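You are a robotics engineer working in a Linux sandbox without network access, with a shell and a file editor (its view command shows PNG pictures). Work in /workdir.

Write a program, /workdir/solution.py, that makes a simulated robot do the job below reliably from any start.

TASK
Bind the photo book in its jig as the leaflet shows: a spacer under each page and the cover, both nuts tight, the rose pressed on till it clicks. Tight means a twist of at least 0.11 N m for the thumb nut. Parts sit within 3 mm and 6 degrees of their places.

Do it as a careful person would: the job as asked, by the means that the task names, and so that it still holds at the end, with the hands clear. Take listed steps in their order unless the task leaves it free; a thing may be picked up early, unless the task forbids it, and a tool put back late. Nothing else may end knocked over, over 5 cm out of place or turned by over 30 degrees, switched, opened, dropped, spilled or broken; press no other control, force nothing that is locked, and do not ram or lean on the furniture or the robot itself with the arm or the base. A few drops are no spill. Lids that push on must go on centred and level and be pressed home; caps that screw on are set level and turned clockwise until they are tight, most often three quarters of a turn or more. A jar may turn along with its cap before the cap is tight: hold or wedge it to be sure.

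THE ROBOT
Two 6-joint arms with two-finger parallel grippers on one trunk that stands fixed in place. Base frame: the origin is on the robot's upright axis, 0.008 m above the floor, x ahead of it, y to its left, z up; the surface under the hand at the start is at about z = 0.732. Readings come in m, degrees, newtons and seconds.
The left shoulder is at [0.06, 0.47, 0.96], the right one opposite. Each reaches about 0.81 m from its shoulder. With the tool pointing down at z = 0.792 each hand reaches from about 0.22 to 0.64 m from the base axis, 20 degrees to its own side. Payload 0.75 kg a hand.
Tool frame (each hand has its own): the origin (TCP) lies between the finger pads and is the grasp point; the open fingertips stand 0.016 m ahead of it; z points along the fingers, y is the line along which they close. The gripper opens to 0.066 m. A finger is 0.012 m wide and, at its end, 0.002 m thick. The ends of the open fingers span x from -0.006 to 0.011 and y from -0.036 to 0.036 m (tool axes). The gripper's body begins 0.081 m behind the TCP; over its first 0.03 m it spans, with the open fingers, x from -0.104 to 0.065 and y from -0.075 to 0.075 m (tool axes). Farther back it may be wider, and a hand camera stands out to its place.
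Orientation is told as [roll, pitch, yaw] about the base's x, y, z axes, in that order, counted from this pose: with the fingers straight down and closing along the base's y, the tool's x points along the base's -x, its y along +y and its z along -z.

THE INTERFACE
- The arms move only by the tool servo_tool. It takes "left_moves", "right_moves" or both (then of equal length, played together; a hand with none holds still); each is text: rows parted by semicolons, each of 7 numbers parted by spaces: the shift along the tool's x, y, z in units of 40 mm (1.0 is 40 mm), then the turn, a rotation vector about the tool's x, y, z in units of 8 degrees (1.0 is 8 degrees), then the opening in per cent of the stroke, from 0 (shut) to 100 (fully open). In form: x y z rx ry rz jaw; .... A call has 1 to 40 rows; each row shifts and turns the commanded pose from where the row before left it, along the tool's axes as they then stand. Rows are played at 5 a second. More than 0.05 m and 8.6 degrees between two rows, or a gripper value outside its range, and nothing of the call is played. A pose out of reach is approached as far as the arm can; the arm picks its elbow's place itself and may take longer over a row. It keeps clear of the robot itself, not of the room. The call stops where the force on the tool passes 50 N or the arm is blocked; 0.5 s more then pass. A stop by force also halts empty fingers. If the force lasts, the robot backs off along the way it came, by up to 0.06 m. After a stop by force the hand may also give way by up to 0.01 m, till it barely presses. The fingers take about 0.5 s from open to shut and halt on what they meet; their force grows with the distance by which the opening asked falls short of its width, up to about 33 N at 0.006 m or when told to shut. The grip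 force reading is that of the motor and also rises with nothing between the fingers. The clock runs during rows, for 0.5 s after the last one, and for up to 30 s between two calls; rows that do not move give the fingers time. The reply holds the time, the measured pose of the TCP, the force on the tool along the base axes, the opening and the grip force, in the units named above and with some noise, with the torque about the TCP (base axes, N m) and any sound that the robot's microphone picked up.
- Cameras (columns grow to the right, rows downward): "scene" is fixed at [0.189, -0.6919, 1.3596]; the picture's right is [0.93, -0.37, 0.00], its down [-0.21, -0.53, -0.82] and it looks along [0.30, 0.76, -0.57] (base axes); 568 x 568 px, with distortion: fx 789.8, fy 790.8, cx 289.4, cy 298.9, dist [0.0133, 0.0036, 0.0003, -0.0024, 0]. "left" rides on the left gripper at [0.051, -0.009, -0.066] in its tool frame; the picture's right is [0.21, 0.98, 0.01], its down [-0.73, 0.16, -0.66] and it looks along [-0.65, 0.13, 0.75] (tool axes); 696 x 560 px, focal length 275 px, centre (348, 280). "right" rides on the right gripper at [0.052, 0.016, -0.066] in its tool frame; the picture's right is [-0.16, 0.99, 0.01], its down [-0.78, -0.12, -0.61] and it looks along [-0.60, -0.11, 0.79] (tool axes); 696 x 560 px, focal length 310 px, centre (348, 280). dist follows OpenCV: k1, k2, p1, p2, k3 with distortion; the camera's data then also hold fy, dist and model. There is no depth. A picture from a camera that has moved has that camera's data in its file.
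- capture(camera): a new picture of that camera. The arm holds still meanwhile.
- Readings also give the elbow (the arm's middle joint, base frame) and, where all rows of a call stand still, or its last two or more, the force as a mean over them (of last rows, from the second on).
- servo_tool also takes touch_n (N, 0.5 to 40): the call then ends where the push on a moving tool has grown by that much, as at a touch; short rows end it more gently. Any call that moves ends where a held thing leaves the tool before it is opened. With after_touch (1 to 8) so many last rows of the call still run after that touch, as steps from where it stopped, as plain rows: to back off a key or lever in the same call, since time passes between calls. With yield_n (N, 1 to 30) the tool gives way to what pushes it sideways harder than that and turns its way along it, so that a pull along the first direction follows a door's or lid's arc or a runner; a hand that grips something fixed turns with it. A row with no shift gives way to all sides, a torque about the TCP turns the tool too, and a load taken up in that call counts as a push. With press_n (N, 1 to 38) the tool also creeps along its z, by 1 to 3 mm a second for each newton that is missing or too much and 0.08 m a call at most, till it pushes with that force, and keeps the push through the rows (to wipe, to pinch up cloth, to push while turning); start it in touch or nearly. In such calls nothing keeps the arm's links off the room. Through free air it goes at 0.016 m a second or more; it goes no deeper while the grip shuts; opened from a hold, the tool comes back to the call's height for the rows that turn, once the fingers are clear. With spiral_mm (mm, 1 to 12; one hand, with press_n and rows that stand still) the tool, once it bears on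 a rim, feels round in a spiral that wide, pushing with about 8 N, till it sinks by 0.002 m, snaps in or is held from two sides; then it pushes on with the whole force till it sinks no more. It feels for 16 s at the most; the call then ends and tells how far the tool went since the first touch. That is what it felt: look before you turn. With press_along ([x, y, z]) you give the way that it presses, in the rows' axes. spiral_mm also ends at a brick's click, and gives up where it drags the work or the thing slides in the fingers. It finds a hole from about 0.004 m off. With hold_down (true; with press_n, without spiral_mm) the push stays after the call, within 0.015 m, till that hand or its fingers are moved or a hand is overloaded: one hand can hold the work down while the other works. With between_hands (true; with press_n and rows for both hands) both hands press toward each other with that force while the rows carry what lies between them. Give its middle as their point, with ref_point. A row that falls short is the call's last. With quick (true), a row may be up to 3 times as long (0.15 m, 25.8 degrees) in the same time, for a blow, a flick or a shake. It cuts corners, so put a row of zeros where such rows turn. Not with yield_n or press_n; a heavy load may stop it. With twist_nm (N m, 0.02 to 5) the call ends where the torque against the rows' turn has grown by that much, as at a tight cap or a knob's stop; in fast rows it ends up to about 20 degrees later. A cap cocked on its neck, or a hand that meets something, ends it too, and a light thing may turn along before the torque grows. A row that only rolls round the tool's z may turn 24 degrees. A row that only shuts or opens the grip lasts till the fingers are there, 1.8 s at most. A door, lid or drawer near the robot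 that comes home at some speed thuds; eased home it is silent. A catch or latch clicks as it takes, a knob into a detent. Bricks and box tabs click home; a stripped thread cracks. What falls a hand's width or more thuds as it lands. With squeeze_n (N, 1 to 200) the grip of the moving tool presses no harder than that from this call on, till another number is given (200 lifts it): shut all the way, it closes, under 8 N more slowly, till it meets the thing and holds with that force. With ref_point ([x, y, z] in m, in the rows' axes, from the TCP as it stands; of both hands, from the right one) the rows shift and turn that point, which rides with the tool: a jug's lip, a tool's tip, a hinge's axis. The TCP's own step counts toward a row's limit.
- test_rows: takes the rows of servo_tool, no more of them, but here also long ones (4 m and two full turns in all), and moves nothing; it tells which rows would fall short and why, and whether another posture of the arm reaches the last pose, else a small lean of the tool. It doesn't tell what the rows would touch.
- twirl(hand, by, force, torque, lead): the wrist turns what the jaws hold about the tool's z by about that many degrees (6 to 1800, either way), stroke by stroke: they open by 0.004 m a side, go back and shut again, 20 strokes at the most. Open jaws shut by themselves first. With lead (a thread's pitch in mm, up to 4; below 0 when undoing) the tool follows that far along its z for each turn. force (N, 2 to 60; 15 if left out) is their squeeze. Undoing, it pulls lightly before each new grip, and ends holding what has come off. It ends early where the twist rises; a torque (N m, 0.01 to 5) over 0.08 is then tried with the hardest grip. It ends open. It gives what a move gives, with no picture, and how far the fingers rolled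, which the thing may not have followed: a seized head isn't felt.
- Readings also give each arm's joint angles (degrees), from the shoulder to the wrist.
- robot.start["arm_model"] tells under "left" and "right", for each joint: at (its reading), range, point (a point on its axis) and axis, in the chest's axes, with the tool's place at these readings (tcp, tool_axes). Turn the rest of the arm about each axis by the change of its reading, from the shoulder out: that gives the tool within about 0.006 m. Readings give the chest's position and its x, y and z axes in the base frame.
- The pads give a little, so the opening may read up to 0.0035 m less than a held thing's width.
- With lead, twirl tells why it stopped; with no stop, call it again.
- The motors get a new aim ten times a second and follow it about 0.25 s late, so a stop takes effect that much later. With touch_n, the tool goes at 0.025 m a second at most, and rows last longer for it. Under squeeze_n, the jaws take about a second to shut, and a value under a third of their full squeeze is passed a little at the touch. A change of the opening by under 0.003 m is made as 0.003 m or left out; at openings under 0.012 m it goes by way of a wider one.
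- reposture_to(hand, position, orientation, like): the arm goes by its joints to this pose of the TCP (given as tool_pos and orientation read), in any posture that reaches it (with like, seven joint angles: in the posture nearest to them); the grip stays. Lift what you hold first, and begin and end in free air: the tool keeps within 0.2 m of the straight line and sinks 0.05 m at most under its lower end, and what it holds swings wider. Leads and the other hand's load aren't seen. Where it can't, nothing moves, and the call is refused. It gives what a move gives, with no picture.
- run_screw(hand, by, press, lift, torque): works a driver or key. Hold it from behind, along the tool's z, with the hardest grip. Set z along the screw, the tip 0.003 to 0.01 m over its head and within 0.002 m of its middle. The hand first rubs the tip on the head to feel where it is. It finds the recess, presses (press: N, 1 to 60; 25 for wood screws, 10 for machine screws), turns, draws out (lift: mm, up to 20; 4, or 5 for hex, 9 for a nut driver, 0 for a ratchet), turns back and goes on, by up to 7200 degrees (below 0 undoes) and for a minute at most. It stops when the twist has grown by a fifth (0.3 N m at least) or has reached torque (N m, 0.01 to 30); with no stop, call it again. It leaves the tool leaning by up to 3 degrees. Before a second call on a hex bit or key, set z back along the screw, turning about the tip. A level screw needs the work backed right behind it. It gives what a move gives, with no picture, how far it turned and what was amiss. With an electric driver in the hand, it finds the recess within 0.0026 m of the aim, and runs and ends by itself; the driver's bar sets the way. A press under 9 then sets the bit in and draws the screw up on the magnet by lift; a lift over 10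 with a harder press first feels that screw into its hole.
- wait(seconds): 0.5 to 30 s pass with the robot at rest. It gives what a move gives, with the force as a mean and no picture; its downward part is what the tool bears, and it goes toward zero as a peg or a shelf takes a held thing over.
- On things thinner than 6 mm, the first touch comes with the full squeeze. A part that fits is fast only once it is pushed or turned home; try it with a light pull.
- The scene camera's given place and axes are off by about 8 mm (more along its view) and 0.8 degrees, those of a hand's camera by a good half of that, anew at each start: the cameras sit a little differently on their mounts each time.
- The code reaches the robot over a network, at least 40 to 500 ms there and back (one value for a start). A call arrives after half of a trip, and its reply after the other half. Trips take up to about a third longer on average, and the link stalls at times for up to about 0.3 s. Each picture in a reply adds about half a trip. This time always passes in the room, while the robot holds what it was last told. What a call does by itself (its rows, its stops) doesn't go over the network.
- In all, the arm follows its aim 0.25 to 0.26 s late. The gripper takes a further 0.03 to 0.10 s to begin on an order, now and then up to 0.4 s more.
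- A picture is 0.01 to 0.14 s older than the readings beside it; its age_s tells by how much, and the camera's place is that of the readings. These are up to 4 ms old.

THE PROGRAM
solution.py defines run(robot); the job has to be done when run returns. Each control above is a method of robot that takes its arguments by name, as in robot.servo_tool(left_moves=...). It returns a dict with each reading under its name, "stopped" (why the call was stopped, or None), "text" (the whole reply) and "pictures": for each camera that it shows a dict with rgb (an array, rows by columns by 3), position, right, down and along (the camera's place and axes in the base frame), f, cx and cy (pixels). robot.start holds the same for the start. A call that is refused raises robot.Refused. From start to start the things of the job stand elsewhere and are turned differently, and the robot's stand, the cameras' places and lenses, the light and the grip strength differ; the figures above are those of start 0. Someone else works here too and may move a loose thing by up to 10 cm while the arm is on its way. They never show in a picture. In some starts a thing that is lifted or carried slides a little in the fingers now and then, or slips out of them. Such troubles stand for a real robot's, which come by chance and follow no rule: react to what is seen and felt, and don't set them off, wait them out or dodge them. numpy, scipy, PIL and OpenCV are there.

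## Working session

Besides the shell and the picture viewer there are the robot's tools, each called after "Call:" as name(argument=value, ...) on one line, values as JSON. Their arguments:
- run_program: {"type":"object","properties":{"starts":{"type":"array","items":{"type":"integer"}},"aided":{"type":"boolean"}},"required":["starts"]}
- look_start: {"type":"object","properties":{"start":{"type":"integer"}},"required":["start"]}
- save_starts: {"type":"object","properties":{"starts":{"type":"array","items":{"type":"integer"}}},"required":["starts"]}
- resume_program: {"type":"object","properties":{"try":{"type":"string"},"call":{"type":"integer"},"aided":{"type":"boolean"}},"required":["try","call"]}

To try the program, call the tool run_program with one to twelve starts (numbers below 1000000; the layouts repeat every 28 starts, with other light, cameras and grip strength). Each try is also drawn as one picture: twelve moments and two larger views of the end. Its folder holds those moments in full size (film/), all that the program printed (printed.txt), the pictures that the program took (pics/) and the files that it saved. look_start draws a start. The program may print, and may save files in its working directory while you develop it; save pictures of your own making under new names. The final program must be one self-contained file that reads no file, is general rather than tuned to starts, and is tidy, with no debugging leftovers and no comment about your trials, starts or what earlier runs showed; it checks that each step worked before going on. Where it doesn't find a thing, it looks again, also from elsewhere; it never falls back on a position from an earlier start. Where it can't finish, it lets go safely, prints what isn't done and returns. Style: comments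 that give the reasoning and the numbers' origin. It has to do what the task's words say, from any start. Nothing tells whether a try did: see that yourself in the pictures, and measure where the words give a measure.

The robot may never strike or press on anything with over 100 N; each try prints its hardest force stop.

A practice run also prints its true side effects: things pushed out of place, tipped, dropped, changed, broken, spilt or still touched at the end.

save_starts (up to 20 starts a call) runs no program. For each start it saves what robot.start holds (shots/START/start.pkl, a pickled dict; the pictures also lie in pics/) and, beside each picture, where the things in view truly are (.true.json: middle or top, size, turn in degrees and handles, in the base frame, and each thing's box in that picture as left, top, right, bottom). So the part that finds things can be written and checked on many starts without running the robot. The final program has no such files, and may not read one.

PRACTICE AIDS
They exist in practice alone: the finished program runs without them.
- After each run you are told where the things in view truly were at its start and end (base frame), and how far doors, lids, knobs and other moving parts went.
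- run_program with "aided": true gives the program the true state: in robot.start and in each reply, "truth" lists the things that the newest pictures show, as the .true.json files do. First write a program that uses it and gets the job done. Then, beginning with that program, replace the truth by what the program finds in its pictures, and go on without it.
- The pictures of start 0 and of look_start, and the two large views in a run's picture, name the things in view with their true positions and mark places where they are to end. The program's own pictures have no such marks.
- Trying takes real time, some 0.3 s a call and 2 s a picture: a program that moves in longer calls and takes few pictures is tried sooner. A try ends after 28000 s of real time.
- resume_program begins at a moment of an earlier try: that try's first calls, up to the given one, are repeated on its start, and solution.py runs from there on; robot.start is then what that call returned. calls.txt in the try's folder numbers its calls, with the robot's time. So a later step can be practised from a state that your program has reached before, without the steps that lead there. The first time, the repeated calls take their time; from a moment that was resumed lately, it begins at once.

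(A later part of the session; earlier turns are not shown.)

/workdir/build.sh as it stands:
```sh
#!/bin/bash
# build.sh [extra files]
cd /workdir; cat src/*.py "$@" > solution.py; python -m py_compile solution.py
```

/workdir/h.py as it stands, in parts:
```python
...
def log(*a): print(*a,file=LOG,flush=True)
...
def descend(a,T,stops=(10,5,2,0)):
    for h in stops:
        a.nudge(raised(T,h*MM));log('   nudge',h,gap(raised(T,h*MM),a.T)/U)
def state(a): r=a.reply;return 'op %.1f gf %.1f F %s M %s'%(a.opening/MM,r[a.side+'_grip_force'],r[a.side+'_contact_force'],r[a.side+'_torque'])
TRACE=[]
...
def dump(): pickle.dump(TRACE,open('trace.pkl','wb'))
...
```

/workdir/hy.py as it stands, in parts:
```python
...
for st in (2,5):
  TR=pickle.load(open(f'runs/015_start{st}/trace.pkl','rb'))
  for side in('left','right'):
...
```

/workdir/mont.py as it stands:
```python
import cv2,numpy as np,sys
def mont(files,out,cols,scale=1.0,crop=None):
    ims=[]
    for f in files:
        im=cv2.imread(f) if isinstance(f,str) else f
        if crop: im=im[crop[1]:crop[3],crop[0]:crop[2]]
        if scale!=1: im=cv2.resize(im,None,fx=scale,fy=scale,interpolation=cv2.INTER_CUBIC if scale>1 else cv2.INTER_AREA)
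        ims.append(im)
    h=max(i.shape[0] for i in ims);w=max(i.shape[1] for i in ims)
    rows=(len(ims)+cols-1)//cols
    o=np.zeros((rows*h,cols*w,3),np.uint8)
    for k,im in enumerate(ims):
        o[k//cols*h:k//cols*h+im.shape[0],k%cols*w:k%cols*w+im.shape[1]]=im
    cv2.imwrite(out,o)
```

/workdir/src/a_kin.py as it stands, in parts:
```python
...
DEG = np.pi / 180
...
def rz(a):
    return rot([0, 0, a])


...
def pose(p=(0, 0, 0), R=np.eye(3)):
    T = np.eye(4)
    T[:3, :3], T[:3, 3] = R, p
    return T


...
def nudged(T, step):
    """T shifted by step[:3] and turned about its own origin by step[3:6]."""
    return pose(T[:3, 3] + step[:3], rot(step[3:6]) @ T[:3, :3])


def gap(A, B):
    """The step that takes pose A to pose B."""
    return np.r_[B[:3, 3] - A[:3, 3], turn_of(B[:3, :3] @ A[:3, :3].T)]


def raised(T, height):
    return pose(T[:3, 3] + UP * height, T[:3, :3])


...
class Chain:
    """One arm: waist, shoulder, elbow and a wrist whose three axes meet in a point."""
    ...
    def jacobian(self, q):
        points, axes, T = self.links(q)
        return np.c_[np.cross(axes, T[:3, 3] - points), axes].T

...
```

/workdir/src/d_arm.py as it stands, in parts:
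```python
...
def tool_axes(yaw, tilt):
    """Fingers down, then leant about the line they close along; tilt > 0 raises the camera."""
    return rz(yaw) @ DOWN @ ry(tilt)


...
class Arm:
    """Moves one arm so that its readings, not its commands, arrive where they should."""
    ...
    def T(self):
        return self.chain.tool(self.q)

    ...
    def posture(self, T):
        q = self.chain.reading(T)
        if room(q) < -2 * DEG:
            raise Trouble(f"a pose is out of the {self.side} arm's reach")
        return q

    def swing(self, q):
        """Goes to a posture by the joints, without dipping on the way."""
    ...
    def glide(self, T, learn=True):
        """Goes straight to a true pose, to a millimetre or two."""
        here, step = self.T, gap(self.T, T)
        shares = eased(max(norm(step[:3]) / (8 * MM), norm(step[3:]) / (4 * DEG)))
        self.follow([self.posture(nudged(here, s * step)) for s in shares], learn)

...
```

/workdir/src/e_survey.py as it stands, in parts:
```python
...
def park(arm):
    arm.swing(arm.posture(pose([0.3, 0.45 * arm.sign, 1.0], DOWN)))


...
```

View /workdir/v/a.png

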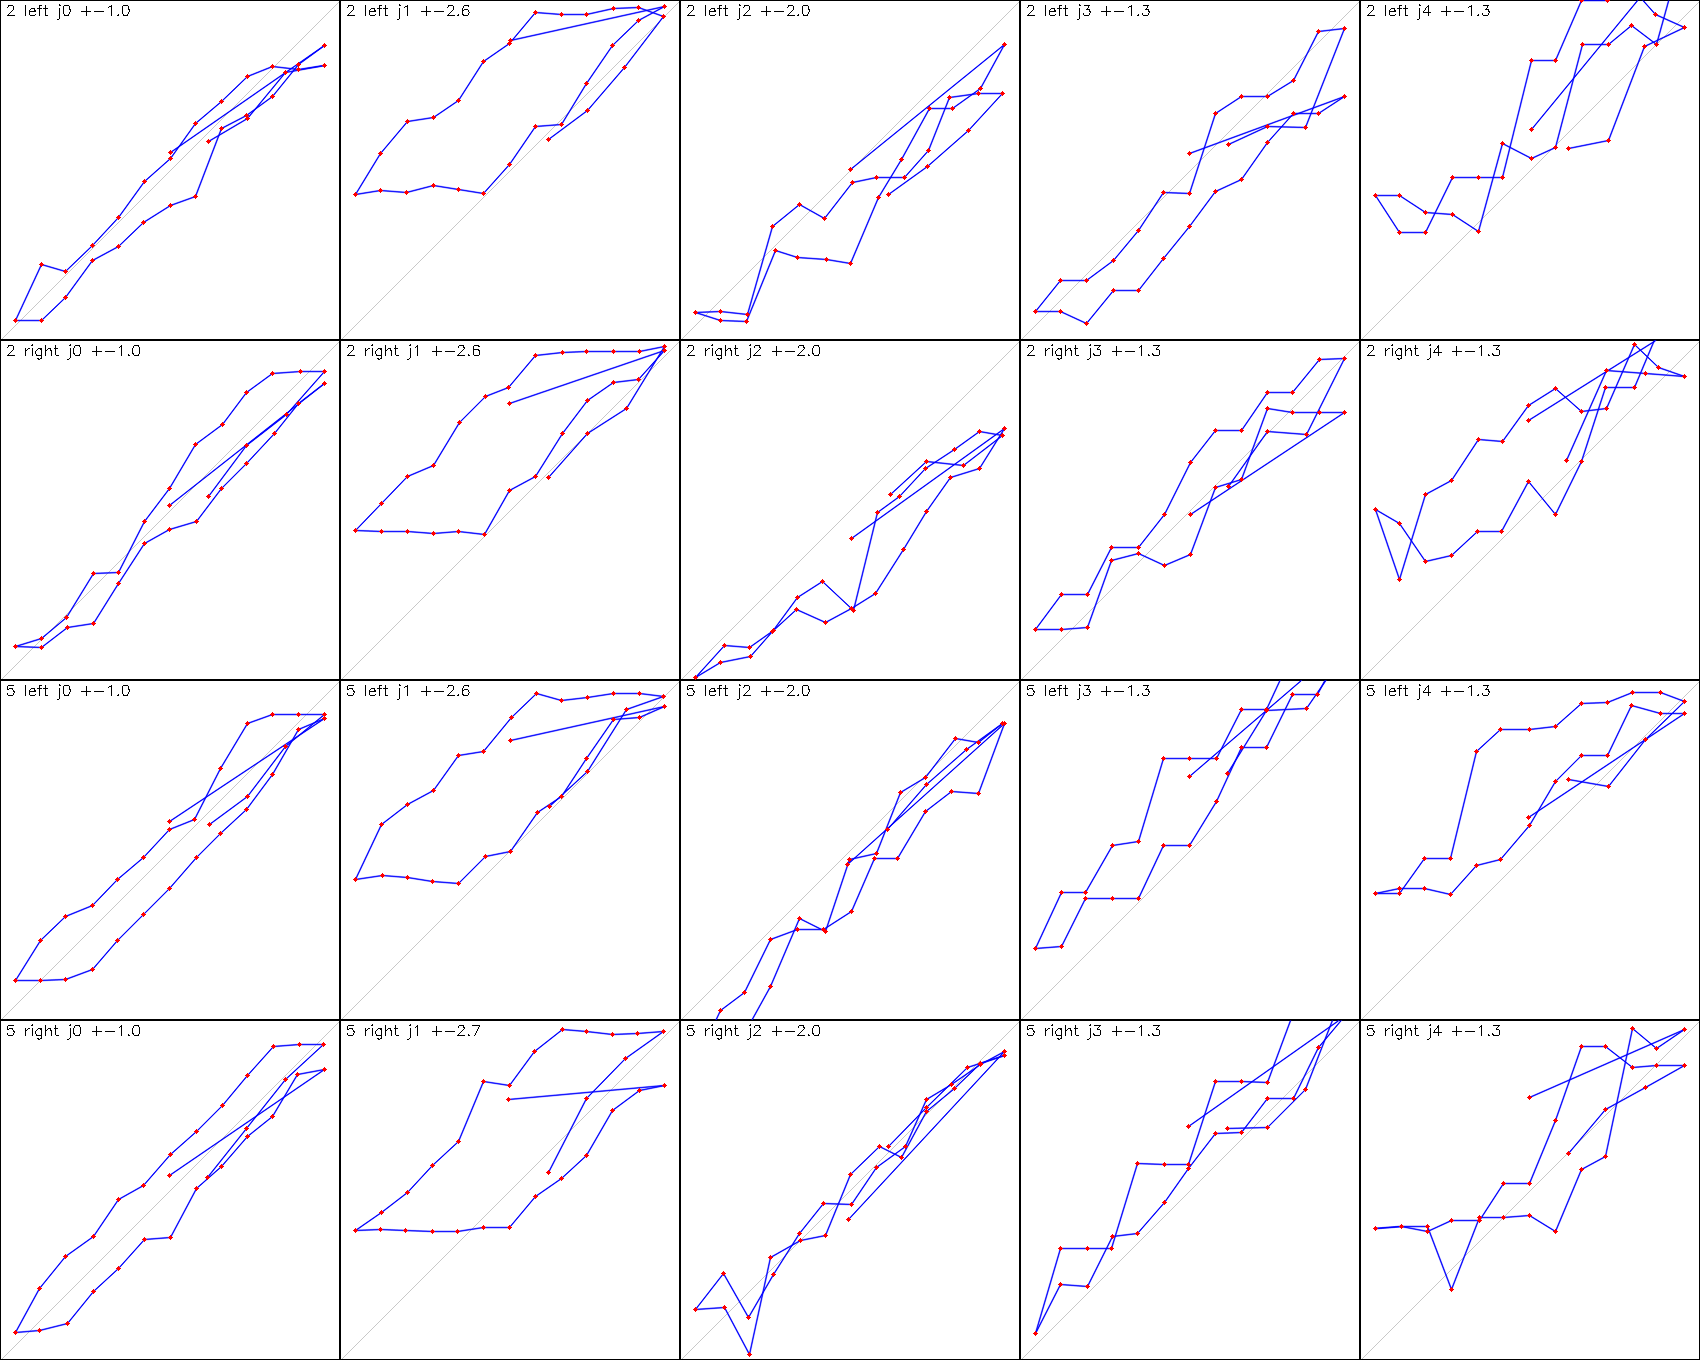

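```bash
cd /workdir && cat > hy2.py <<'E'
from dev import *
ims=[]
for st in (2,5):
  TR=pickle.load(open(f'runs/015_start{st}/trace.pkl','rb'));s0=pickle.load(open(f'shots/{st}/start.pkl','rb'))
  for side in('left','right'):
    c=Chain(s0,side);t=[x for x in TR if x['side']==side][4:]
    tau=np.array([-c.jacobian(x['q']).T@np.r_[x['reply'][side+'_contact_force'],x['reply'][side+'_torque']] for x in t]);L=np.array([x['aim']-x['q'] for x in t])/DEG
    dq=np.diff([t[0]['q']]+[x['q'] for x in t],axis=0)/DEG
    for j in range(6):
        r=[.4,2.5,1.2,.8,1.2,.8][j];rt=[1.5,4,3,.6,.6,.3][j]
        im=np.full((300,300,3),255,np.uint8);cv2.line(im,(0,150),(300,150),(200,200,200));cv2.line(im,(150,0),(150,300),(200,200,200));cv2.rectangle(im,(0,0),(299,299),(0,0,0))
        for l,y,d in zip(L[:,j],tau[:,j],dq[:,j]): cv2.circle(im,(int(150+l/r*150),int(150-y/rt*150)),2,(0,0,255) if d>[.03,.1,.15,.1,.15,.1][j] else (255,0,0) if d<-[.03,.1,.15,.1,.15,.1][j] else (0,160,0),-1)
        cv2.putText(im,f'{st} {side} j{j} +-{r:.1f} +-{rt}',(5,15),0,.5,(0,0,0));ims.append(im)
print(t[-1]['reply']['text'])
mont(ims,'v/a.png',6)
E
python hy2.py
```

```text
t: 347.6
left_tool_pos: [0.3008, 0.4489, 1.0013]
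left_orientation: [-0.6, -0.9, 0.0]
left_contact_force: [9.3, -1.2, 1.5]
left_torque: [-0.04, -0.25, 0.05]
left_opening: 0.066
left_grip_force: 0.1
left_joint angles: [4.6, -21.7, 0.0, 123.2, 0.5, 77.7, 4.4]
left_elbow: [0.0049, 0.4741, 1.261]
right_tool_pos: [0.2997, -0.45, 1.0005]
right_orientation: [1.0, -0.5, -0.2]
right_contact_force: [10.2, 1.7, 1.4]
right_torque: [0.12, -0.32, -0.03]
right_opening: 0.066
right_grip_force: 0.2
right_joint angles: [4.1, -21.6, 0.0, 123.3, 0.9, 77.8, 4.0]
right_elbow: [0.0051, -0.474, 1.261]
right joints allow a turn about the tool's z of: [170.0, -170.0]
chest position: [0.0, 0.0001, 0.9601]
chest axes: [[1.0, 0.0, 0.0], [0.0, 1.0, 0.0], [0.0, 0.0, 1.0]]
```

View /workdir/v/a.png

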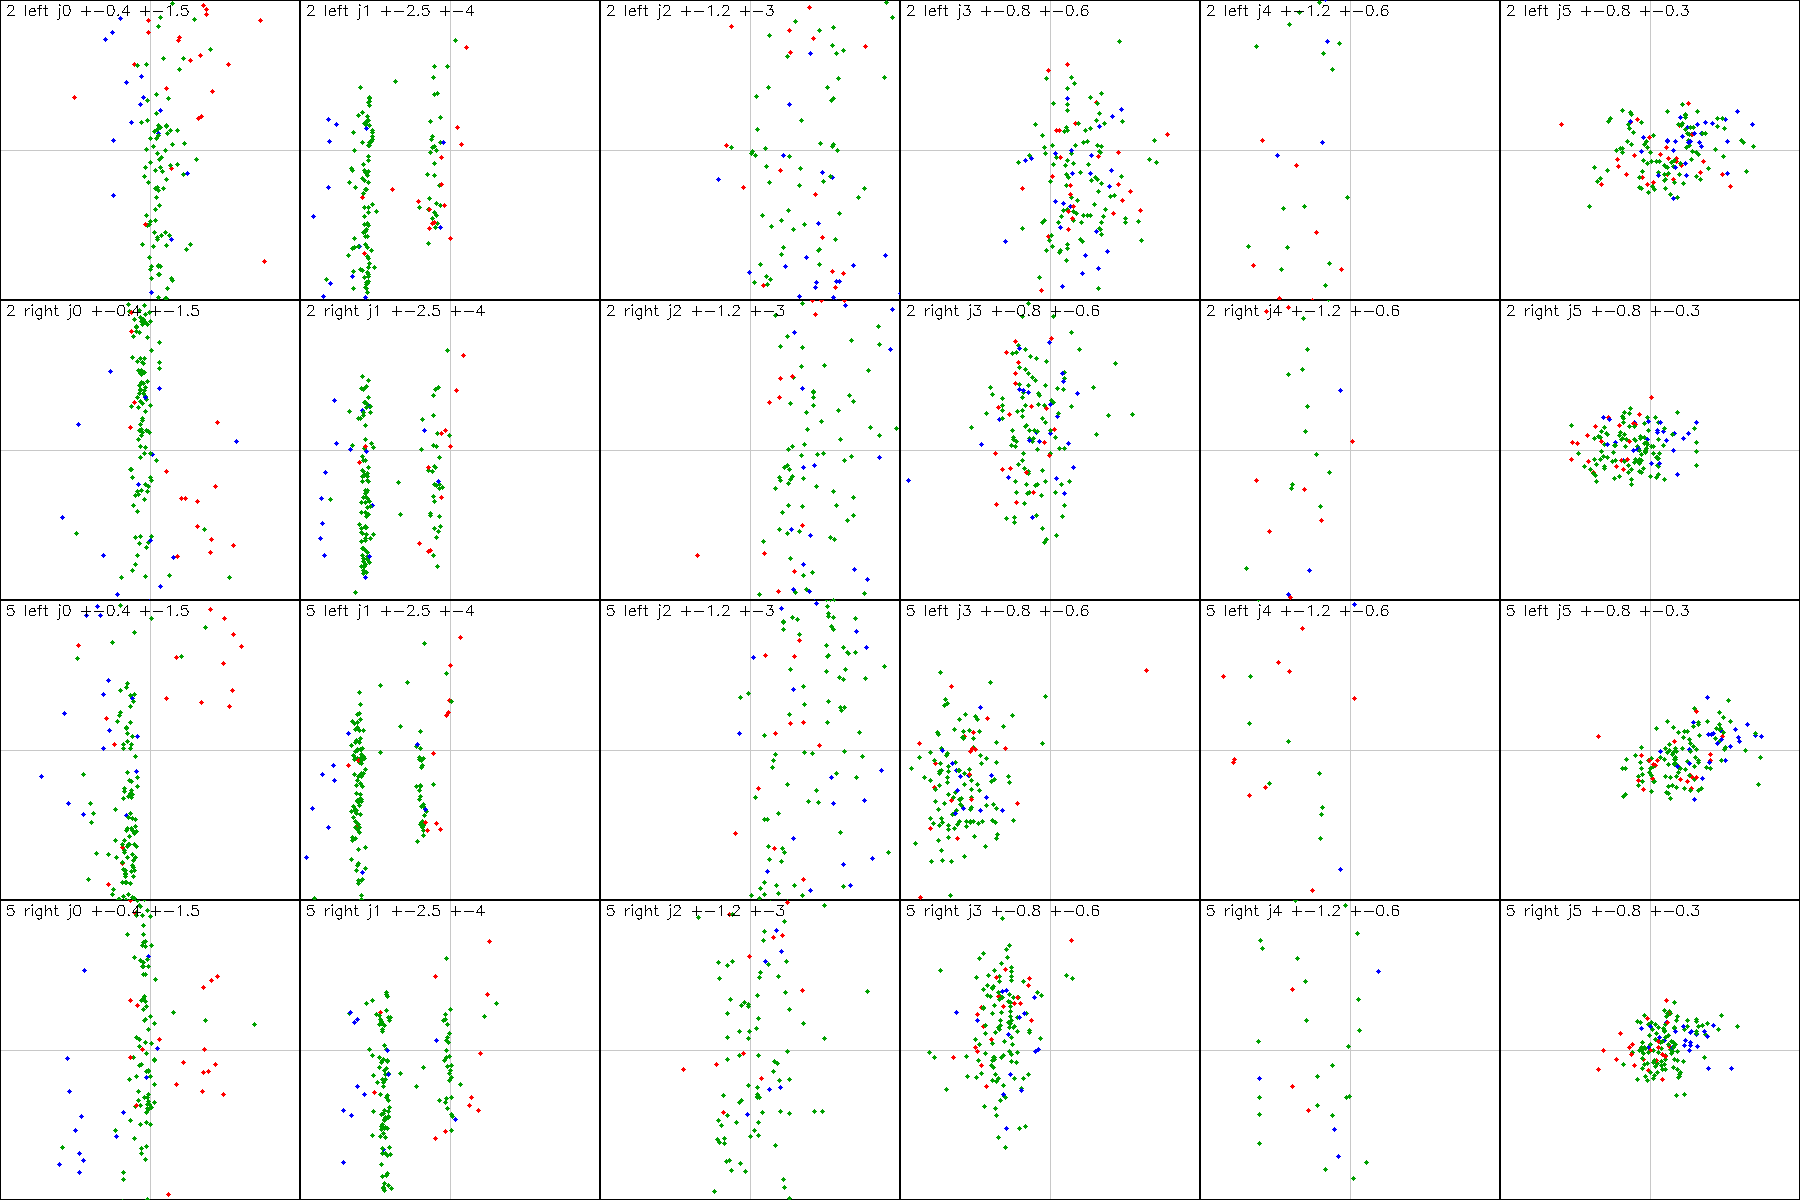

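```bash
cd /workdir && cat > hy3.py <<'E'
from dev import *
st,side=2,'left'
TR=pickle.load(open(f'runs/015_start{st}/trace.pkl','rb'));s0=pickle.load(open(f'shots/{st}/start.pkl','rb'))
c=Chain(s0,side);t=[x for x in TR if x['side']==side][4:]
R=rz(t[0]['q'][0])
W=np.array([np.r_[x['reply'][side+'_contact_force']@R,x['reply'][side+'_torque']@R] for x in t]);L=np.array([x['aim']-x['q'] for x in t])/DEG
dq=np.diff([t[0]['q']]+[x['q'] for x in t],axis=0)/DEG
for w,l,d in list(zip(W,L,dq))[:60]: print(w,l,d)
E
python hy3.py
```

```text
[-18.19  -0.6    0.2    0.15  -0.34   0.13] [ 0.06 -0.23  0.01  0.4  -0.22 -0.29] [0. 0. 0. 0. 0. 0.]
[-14.26  -0.48   1.5    0.2    0.14  -0.12] [ 0.15 -0.17 -0.02  0.4  -0.24 -0.33] [ 0.13 -0.04  0.02 -0.    0.03  0.03]
[-14.4    0.04   0.4    0.13  -0.01  -0.02] [ 0.11 -0.16 -0.1   0.49 -0.08 -0.26] [ 0.27 -0.02  0.09 -0.08 -0.16 -0.06]
[-18.6   -0.4    0.    -0.12  -0.29   0.09] [ 0.29 -0.21  0.18  0.01 -0.25  0.1 ] [ 0.04  0.06 -0.3   0.47  0.18 -0.35]
[-7.23 -0.76  2.1   0.14  0.22 -0.09] [ 0.16 -0.17  0.1   0.12 -0.17  0.05] [-0.02 -0.04  0.06 -0.1  -0.08  0.04]
[ 2.99  0.53  2.4   0.09  0.34 -0.19] [-0.   -0.2   0.15  0.22 -0.14 -0.01] [ 0.02  0.01  0.01 -0.11 -0.06  0.07]
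[ 0.3   0.1   1.8   0.03  0.29 -0.18] [-0.1  -0.16  0.06  0.18 -0.02 -0.05] [-0.06 -0.02  0.04  0.04 -0.09  0.03]
[-20.4   -0.02   0.3   -0.02  -0.34   0.14] [-0.1  -0.26  0.39  0.14 -0.44  0.09] [-0.15  0.12 -0.35  0.04  0.43 -0.14]
[-22.63   0.41  -0.2   -0.07  -0.32   0.13] [-0.12 -0.36  0.89  0.25 -0.68  0.02] [-0.13  0.06 -0.43 -0.11  0.22  0.08]
[-11.38   0.22   1.    -0.09  -0.05  -0.04] [-0.06 -0.25  0.66  0.21 -0.5   0.19] [-0.2  -0.09  0.2   0.03 -0.17 -0.16]
[-18.72  -0.24   1.    -0.11  -0.19   0.12] [-0.08 -0.22  0.62  0.06 -0.46  0.47] [-0.13 -0.02  0.02  0.16 -0.03 -0.28]
[-12.96   0.14   2.    -0.01  -0.22   0.1 ] [-0.02 -0.32  0.83  0.09 -0.64  0.49] [-0.21  0.08 -0.15 -0.04  0.15 -0.01]
[-21.28  -0.19   0.2   -0.09  -0.32   0.1 ] [-0.01 -0.16  0.54  0.   -0.55  0.55] [-0.16 -0.14  0.24  0.09 -0.07 -0.07]
[-10.22   0.35   2.    -0.07  -0.07   0.02] [-0.02 -0.26  0.69  0.01 -0.61  0.5 ] [-0.15  0.09 -0.12 -0.01  0.05  0.04]
[-5.04 -0.33  0.8  -0.11 -0.09  0.06] [-0.2  -0.23  0.52  0.38 -0.41 -0.1 ] [ 0.04 -0.03  0.17 -0.37 -0.2   0.61]
[-3.74 -0.22  1.3  -0.12  0.08 -0.03] [-0.03 -0.31  0.66  0.25 -0.48  0.28] [-0.32  0.1  -0.18  0.14  0.09 -0.38]
[-2.37  0.45  1.7  -0.11  0.01  0.  ] [ 0.12 -0.33  0.7   0.25 -0.5   0.28] [0. 0. 0. 0. 0. 0.]
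[-7.6   0.22  1.3  -0.01 -0.16  0.11] [ 0.14 -0.3   0.71  0.27 -0.59  0.16] [ 0.13 -0.03 -0.03 -0.02  0.1   0.11]
[-19.92   0.34   0.6   -0.03  -0.32   0.17] [ 0.08 -0.25  0.62  0.24 -0.68  0.15] [ 0.22 -0.03  0.07  0.03  0.11  0.02]
[-19.36  -0.23   1.2   -0.14  -0.27   0.12] [ 0.14 -0.34  0.79  0.28 -0.85  0.17] [ 0.08  0.07 -0.14 -0.04  0.14 -0.02]
[-21.32   0.03   1.    -0.1   -0.3    0.12] [ 0.15 -0.35  1.    0.24 -1.04  0.22] [ 0.14  0.01 -0.22  0.03  0.21 -0.05]
[-6.51 -0.71  1.7  -0.04 -0.07  0.05] [ 0.21 -0.28  0.87  0.25 -0.98  0.2 ] [ 0.1  -0.06  0.11 -0.01 -0.05  0.02]
[11.63  0.61  1.9  -0.15  0.35 -0.07] [ 0.3  -0.25  0.29 -0.01 -0.3   0.17] [ 0.05 -0.05  0.6   0.27 -0.69  0.02]
[ 6.46 -0.21  1.6   0.12  0.3  -0.11] [ 0.06 -0.26  0.3   0.09 -0.25  0.14] [ 0.4   0.01  0.   -0.1  -0.07  0.05]
[-6.9   0.12  0.6   0.11 -0.11  0.05] [ 0.13 -0.26  0.25  0.11 -0.23  0.03] [ 0.08  0.02 -0.01 -0.02  0.01  0.09]
[-10.2   -0.01   0.6    0.14  -0.2    0.07] [ 0.17 -0.37  0.45  0.13 -0.36 -0.04] [ 0.11  0.09 -0.16 -0.01  0.1   0.08]
[-14.66  -0.28  -0.6   -0.06  -0.33   0.13] [ 0.14 -0.29  0.36  0.09 -0.49  0.17] [ 0.18 -0.09  0.11  0.03  0.13 -0.21]
[-20.99  -0.73   0.2   -0.09  -0.34   0.15] [ 0.17 -0.24  0.42  0.16 -0.54  0.17] [ 0.11 -0.03 -0.11 -0.07  0.08 -0.  ]
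[ 8.92  0.04  1.9   0.08  0.32 -0.17] [-0.1  -0.28  0.36  0.34 -0.3  -0.01] [-0.62  0.02  0.1  -0.18 -0.27  0.19]
[-9.77  0.57  2.9  -0.13  0.02  0.03] [-0.05  0.12  0.55  0.03 -0.42  0.16] [-0.06  0.21 -0.2   0.31  0.12 -0.19]
[ 3.38  0.2   4.3   0.07  0.37 -0.18] [-0.01  0.28  0.33  0.02 -0.18  0.27] [-0.03  0.44  0.21  0.02 -0.23 -0.09]
[-11.8   -0.23   2.3    0.11  -0.32   0.08] [-0.04  0.19  0.26  0.12  0.    0.12] [ 0.03  0.67  0.09 -0.1  -0.19  0.15]
[-21.75  -1.06   0.8    0.16  -0.28   0.17] [-0.04  0.    0.15  0.18 -0.17 -0.  ] [-0.01  0.8   0.1  -0.05  0.17  0.11]
[-10.86  -0.14   0.3    0.13  -0.01  -0.02] [-0.03 -0.53  0.52  0.13 -0.58  0.2 ] [-0.    0.14 -0.37  0.05  0.4  -0.2 ]
[19.74  0.4  -1.1   0.15  0.34 -0.16] [ 0.   -0.91  0.37  0.14 -0.22  0.18] [-0.04 -0.02  0.14  0.   -0.35  0.01]
[ 2.71  1.07 -3.2   0.03  0.06 -0.02] [ 0.01 -1.23  0.24  0.17 -0.21  0.25] [ 0.   -0.09  0.16 -0.05 -0.01 -0.04]
[20.13  1.2  -5.   -0.07  0.36 -0.1 ] [ 0.02 -1.62  0.23  0.22 -0.08  0.23] [-0.01 -0.   -0.01 -0.04 -0.13  0.01]
[ 2.72 -0.43 -6.8  -0.1  -0.35  0.17] [ 0.03 -2.05  0.31  0.11 -0.36  0.4 ] [-0.01  0.03 -0.08  0.11  0.28 -0.17]
[ 8.13 -0.57 -7.6  -0.1  -0.    0.03] [ 0.1  -1.99  0.58 -0.14 -0.5   0.54] [-0.08 -0.48 -0.24  0.24  0.13 -0.14]
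[ 2.9  -0.17 -7.4   0.13 -0.27  0.05] [ 0.07 -2.1   0.43 -0.06 -0.4   0.43] [ 0.02 -0.28  0.13 -0.08 -0.09  0.1 ]
[27.58  0.36 -4.1   0.08  0.29 -0.13] [ 0.08 -1.89  0.85 -0.11 -0.62  0.52] [-0.   -0.61 -0.42  0.05  0.21 -0.09]
[29.32  0.06 -4.9   0.08  0.35 -0.16] [ 0.09 -2.01  0.87  0.03 -0.18  0.39] [-0.01 -0.27 -0.04 -0.13 -0.41  0.13]
[-0.04 -0.28 -7.1  -0.   -0.34  0.11] [ 0.09 -2.35  1.08  0.01 -0.7   0.39] [ 0.   -0.07 -0.21  0.01  0.52 -0.01]
[12.98  0.   -5.6   0.08 -0.2   0.1 ] [ 0.1  -2.27  1.08  0.07 -0.58  0.35] [-0.01 -0.5   0.05 -0.06 -0.15  0.05]
[28.   -0.19 -3.1   0.09  0.34 -0.12] [ 0.08 -2.02  0.92  0.26 -0.45  0.14] [ 0.02 -0.63  0.13 -0.19 -0.1   0.2 ]
[ 3.54 -0.18 -5.7   0.05 -0.36  0.11] [ 0.09 -1.69  0.92  0.27 -0.39  0.12] [-0.01  0.06  0.01 -0.01 -0.07  0.02]
[-6.31 -0.81 -4.4  -0.07 -0.32  0.13] [ 0.08 -1.26  0.68  0.11 -0.49  0.21] [ 0.01 -0.03  0.22  0.17  0.11 -0.09]
[-1.04 -0.29 -2.    0.16 -0.32  0.06] [ 0.07 -0.96  0.59  0.09 -0.22  0.15] [ 0.    0.11  0.08  0.02 -0.26  0.06]
[-14.48  -0.02  -0.3   -0.1   -0.31   0.1 ] [ 0.09 -0.51  0.49  0.22 -0.37  0.26] [-0.02 -0.06  0.11 -0.13  0.13 -0.12]
[ 7.19  0.98  2.8   0.01  0.35 -0.16] [ 0.11 -0.04  0.32  0.19  0.02  0.17] [-0.01 -0.07  0.19  0.03 -0.39  0.11]
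[-22.64   0.27   1.4    0.04  -0.33   0.1 ] [ 0.12 -0.09  0.42  0.17 -0.35  0.16] [-0.01  0.45 -0.11  0.01  0.37  0.01]
[-21.77   0.44   0.7    0.08  -0.29   0.12] [ 0.08 -0.29  0.72  0.31 -0.59  0.06] [ 0.04  0.6  -0.3  -0.13  0.23  0.1 ]
[ 4.25 -1.27  4.4   0.1   0.34 -0.12] [ 0.04  0.1   0.51  0.37 -0.2  -0.17] [ 0.04  0.03  0.2  -0.06 -0.38  0.23]
[-17.77   0.49   3.3    0.1   -0.08   0.01] [ 0.04 -0.14  0.62  0.29 -0.45 -0.22] [ 0.01  0.64 -0.11  0.07  0.25  0.06]
[-22.58   0.19   1.    -0.03  -0.35   0.12] [-0.   -0.34  0.78  0.12 -0.42  0.13] [ 0.04  0.6  -0.16  0.18 -0.03 -0.37]
[-16.54  -0.46   1.    -0.05  -0.13   0.09] [ 0.03 -0.33  0.83  0.08 -0.74  0.25] [-0.03  0.4  -0.05  0.03  0.32 -0.12]
[-17.42  -0.13   2.2    0.    -0.19   0.09] [-0.   -0.14  1.    0.1  -0.71  0.2 ] [ 0.03  0.21 -0.18 -0.01 -0.02  0.04]
[17.55  1.11 -5.4   0.14  0.03 -0.03] [ 0.01 -2.02  1.14  0.09 -0.93  0.16] [-0.01 -0.52 -0.12 -0.    0.2   0.06]
[-4.1   0.26 -5.1   0.07 -0.32  0.12] [-0.01 -1.62  0.75  0.26 -0.83 -0.08] [ 0.01 -0.4   0.84 -0.16 -0.09  0.23]
[25.06  0.19 -4.4  -0.01  0.27 -0.14] [ 0.02 -1.61  0.87  0.21 -0.56  0.13] [-0.03 -0.02  0.33  0.05 -0.27 -0.23]
```

```bash
cd /workdir && cat > hy2.py <<'E'
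from dev import *
ims=[]
def tauof(c,x,side,mode):
    J=c.jacobian(x['q']);F=-np.array(x['reply'][side+'_contact_force']);M=-np.array(x['reply'][side+'_torque'])
    w=J[3:,3:].T@M
    if mode==0:
        Mt=np.linalg.solve(J[3:,3:].T,w-J[:3,3:].T@F);return J.T@np.r_[F,Mt]
    if mode==1:
        A=np.linalg.pinv(J[:3].T);return np.r_[np.linalg.solve(A[:,:3],F-A[:,3:]@w),w]
    if mode==2: return np.r_[J[:3,:3].T@F,w]
for st,side,mode in ((2,'left',0),(2,'left',1),(2,'left',2),(5,'right',0)):
    TR=pickle.load(open(f'runs/015_start{st}/trace.pkl','rb'));s0=pickle.load(open(f'shots/{st}/start.pkl','rb'))
    c=Chain(s0,side);t=[x for x in TR if x['side']==side][4:]
    tau=np.array([tauof(c,x,side,mode) for x in t]);L=np.array([x['aim']-x['q'] for x in t])/DEG
    dq=np.diff([t[0]['q']]+[x['q'] for x in t],axis=0)/DEG
    for j in range(6):
        r=[.4,2.5,1.2,.8,1.2,.8][j];rt=[1.5,5,5,.3,.6,.3][j]
        im=np.full((300,300,3),255,np.uint8);cv2.line(im,(0,150),(300,150),(200,200,200));cv2.line(im,(150,0),(150,300),(200,200,200));cv2.rectangle(im,(0,0),(299,299),(0,0,0))
        for l,y,d in zip(L[:,j],tau[:,j],dq[:,j]): cv2.circle(im,(int(150+l/r*150),int(150-y/rt*150)),2,(0,0,255) if d>[.03,.1,.15,.1,.15,.1][j] else (255,0,0) if d<-[.03,.1,.15,.1,.15,.1][j] else (0,160,0),-1)
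        cv2.putText(im,f'{st} {side} m{mode} j{j} +-{r:.1f} +-{rt}',(5,15),0,.5,(0,0,0));ims.append(im)
mont(ims,'v/a.png',6)
E
python hy2.py
```

```text
(no output)
```

View /workdir/v/a.png

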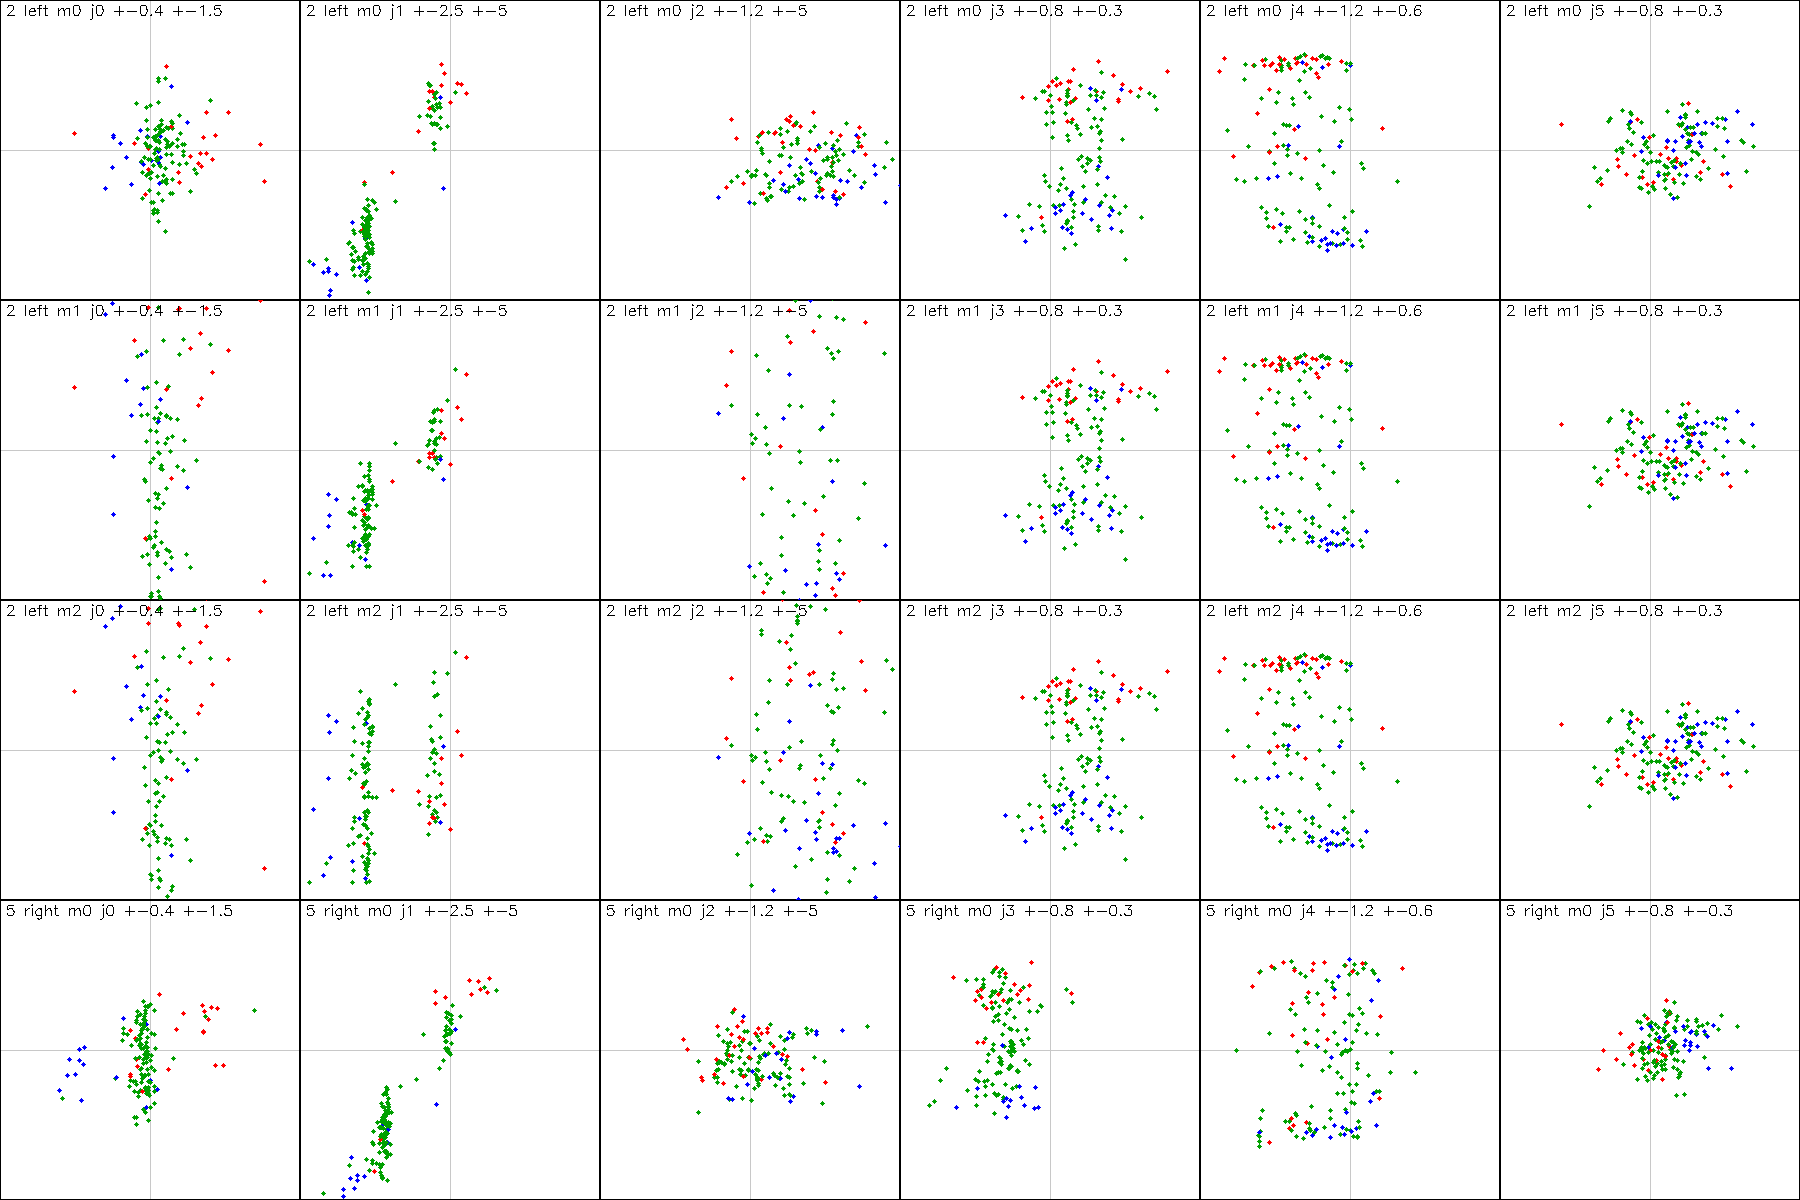

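```bash
cd /workdir && cat > e7.py <<'E'
def run(robot):
    arms=[Arm(robot,'right'),Arm(robot,'left')]
    for a in arms: park(a)
    for a in arms[::-1]:
        for k in range(10):
            T=pose([.51,a.sign*.04,.83],tool_axes(a.sign*90*DEG,25*DEG))
            a.swing(a.posture(nudged(T,np.r_[-.1,0.05*a.sign,.02,0,0,-a.sign])));a.swing(a.posture(nudged(T,np.r_[-.03,0,.02,0,0,0])));a.glide(raised(T,.014));log(a.side,k,gap(raised(T,.014),a.T)/U)
            descend(a,T,(8,4,2,2,2,2,2,2,2,2,-2))
        park(a)
    dump()
E
./build.sh h.py e7.py
```

```text
(no output)
```

Call:
run_program(starts=[2], aided=true)

```text
start 2: the program ran to its end; ended at 468 s after 284 calls; force stops 0; side effects: none; picture: runs/016_start2/film.png
truly, at the start (base frame, m): spacer strip middle [0.345, 0.152, 0.761], turned 8.0 degrees; book page middle [0.372, 0.276, 0.763], turned -98.0 degrees; spacer strip middle [0.349, 0.126, 0.761], turned 17.0 degrees; book page middle [0.498, -0.132, 0.763], turned -76.0 degrees; spacer strip middle [0.365, 0.074, 0.761], turned -3.0 degrees; book page middle [0.461, 0.256, 0.763], turned -114.0 degrees; spacer strip middle [0.36, 0.03, 0.761], turned -4.0 degrees; book page middle [0.341, -0.194, 0.763], turned 114.0 degrees; spacer strip middle [0.373, -0.039, 0.76], turned 8.0 degrees; book cover middle [0.421, -0.155, 0.763], turned -71.0 degrees; thumb nut middle [0.578, 0.013, 0.755], turned 68.0 degrees; thumb nut middle [0.575, -0.077, 0.755], turned 86.0 degrees; rose button middle [0.597, 0.146, 0.757], turned 83.0 degrees; board rest middle [0.422, -0.166, 0.754], turned 113.0 degrees; board rest middle [0.344, 0.043, 0.754], turned 1.0 degrees; pink mailer left inner wall middle [0.384, -0.285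, 0.75], turned to -0.0 degrees (shut 90.0, open 0.0)
truly, at the end (base frame, m): spacer strip middle [0.345, 0.152, 0.761], turned 8.0 degrees; book page middle [0.372, 0.276, 0.763], turned -98.0 degrees; spacer strip middle [0.349, 0.126, 0.761], turned 17.0 degrees; book page middle [0.498, -0.132, 0.763], turned -76.0 degrees; spacer strip middle [0.365, 0.074, 0.761], turned -3.0 degrees; book page middle [0.461, 0.256, 0.763], turned -114.0 degrees; spacer strip middle [0.36, 0.03, 0.761], turned -4.0 degrees; book page middle [0.341, -0.194, 0.763], turned 114.0 degrees; spacer strip middle [0.373, -0.039, 0.76], turned 8.0 degrees; book cover middle [0.421, -0.155, 0.763], turned -71.0 degrees; thumb nut middle [0.578, 0.013, 0.755], turned 68.0 degrees; thumb nut middle [0.575, -0.077, 0.755], turned 86.0 degrees; rose button middle [0.597, 0.146, 0.757], turned 83.0 degrees; shop counter middle [0.372, 0.447, 0.764], turned -92.0 degrees; pink mailer front wall middle [0.293, -0.456, 0.75], turned to 0.0 degrees (shut 90.0, open 0.0); dress form middle [0.363, 0.38, 0.765], turned -56.0 degrees
truly, parts that move: pink mailer left inner wall turns from 90 (shut) to 0 (open) degrees: -0 at the start, -0 to -0 on the way, -0 at the end; pink mailer front wall turns from 90 (shut) to 0 (open) degrees: 0 at the start, 0 to 0 on the way, 0 at the end; pink mailer left front ear turns from 90 (shut) to 0 (open) degrees: -0 at the start, -0 to -0 on the way, -0 at the end
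```

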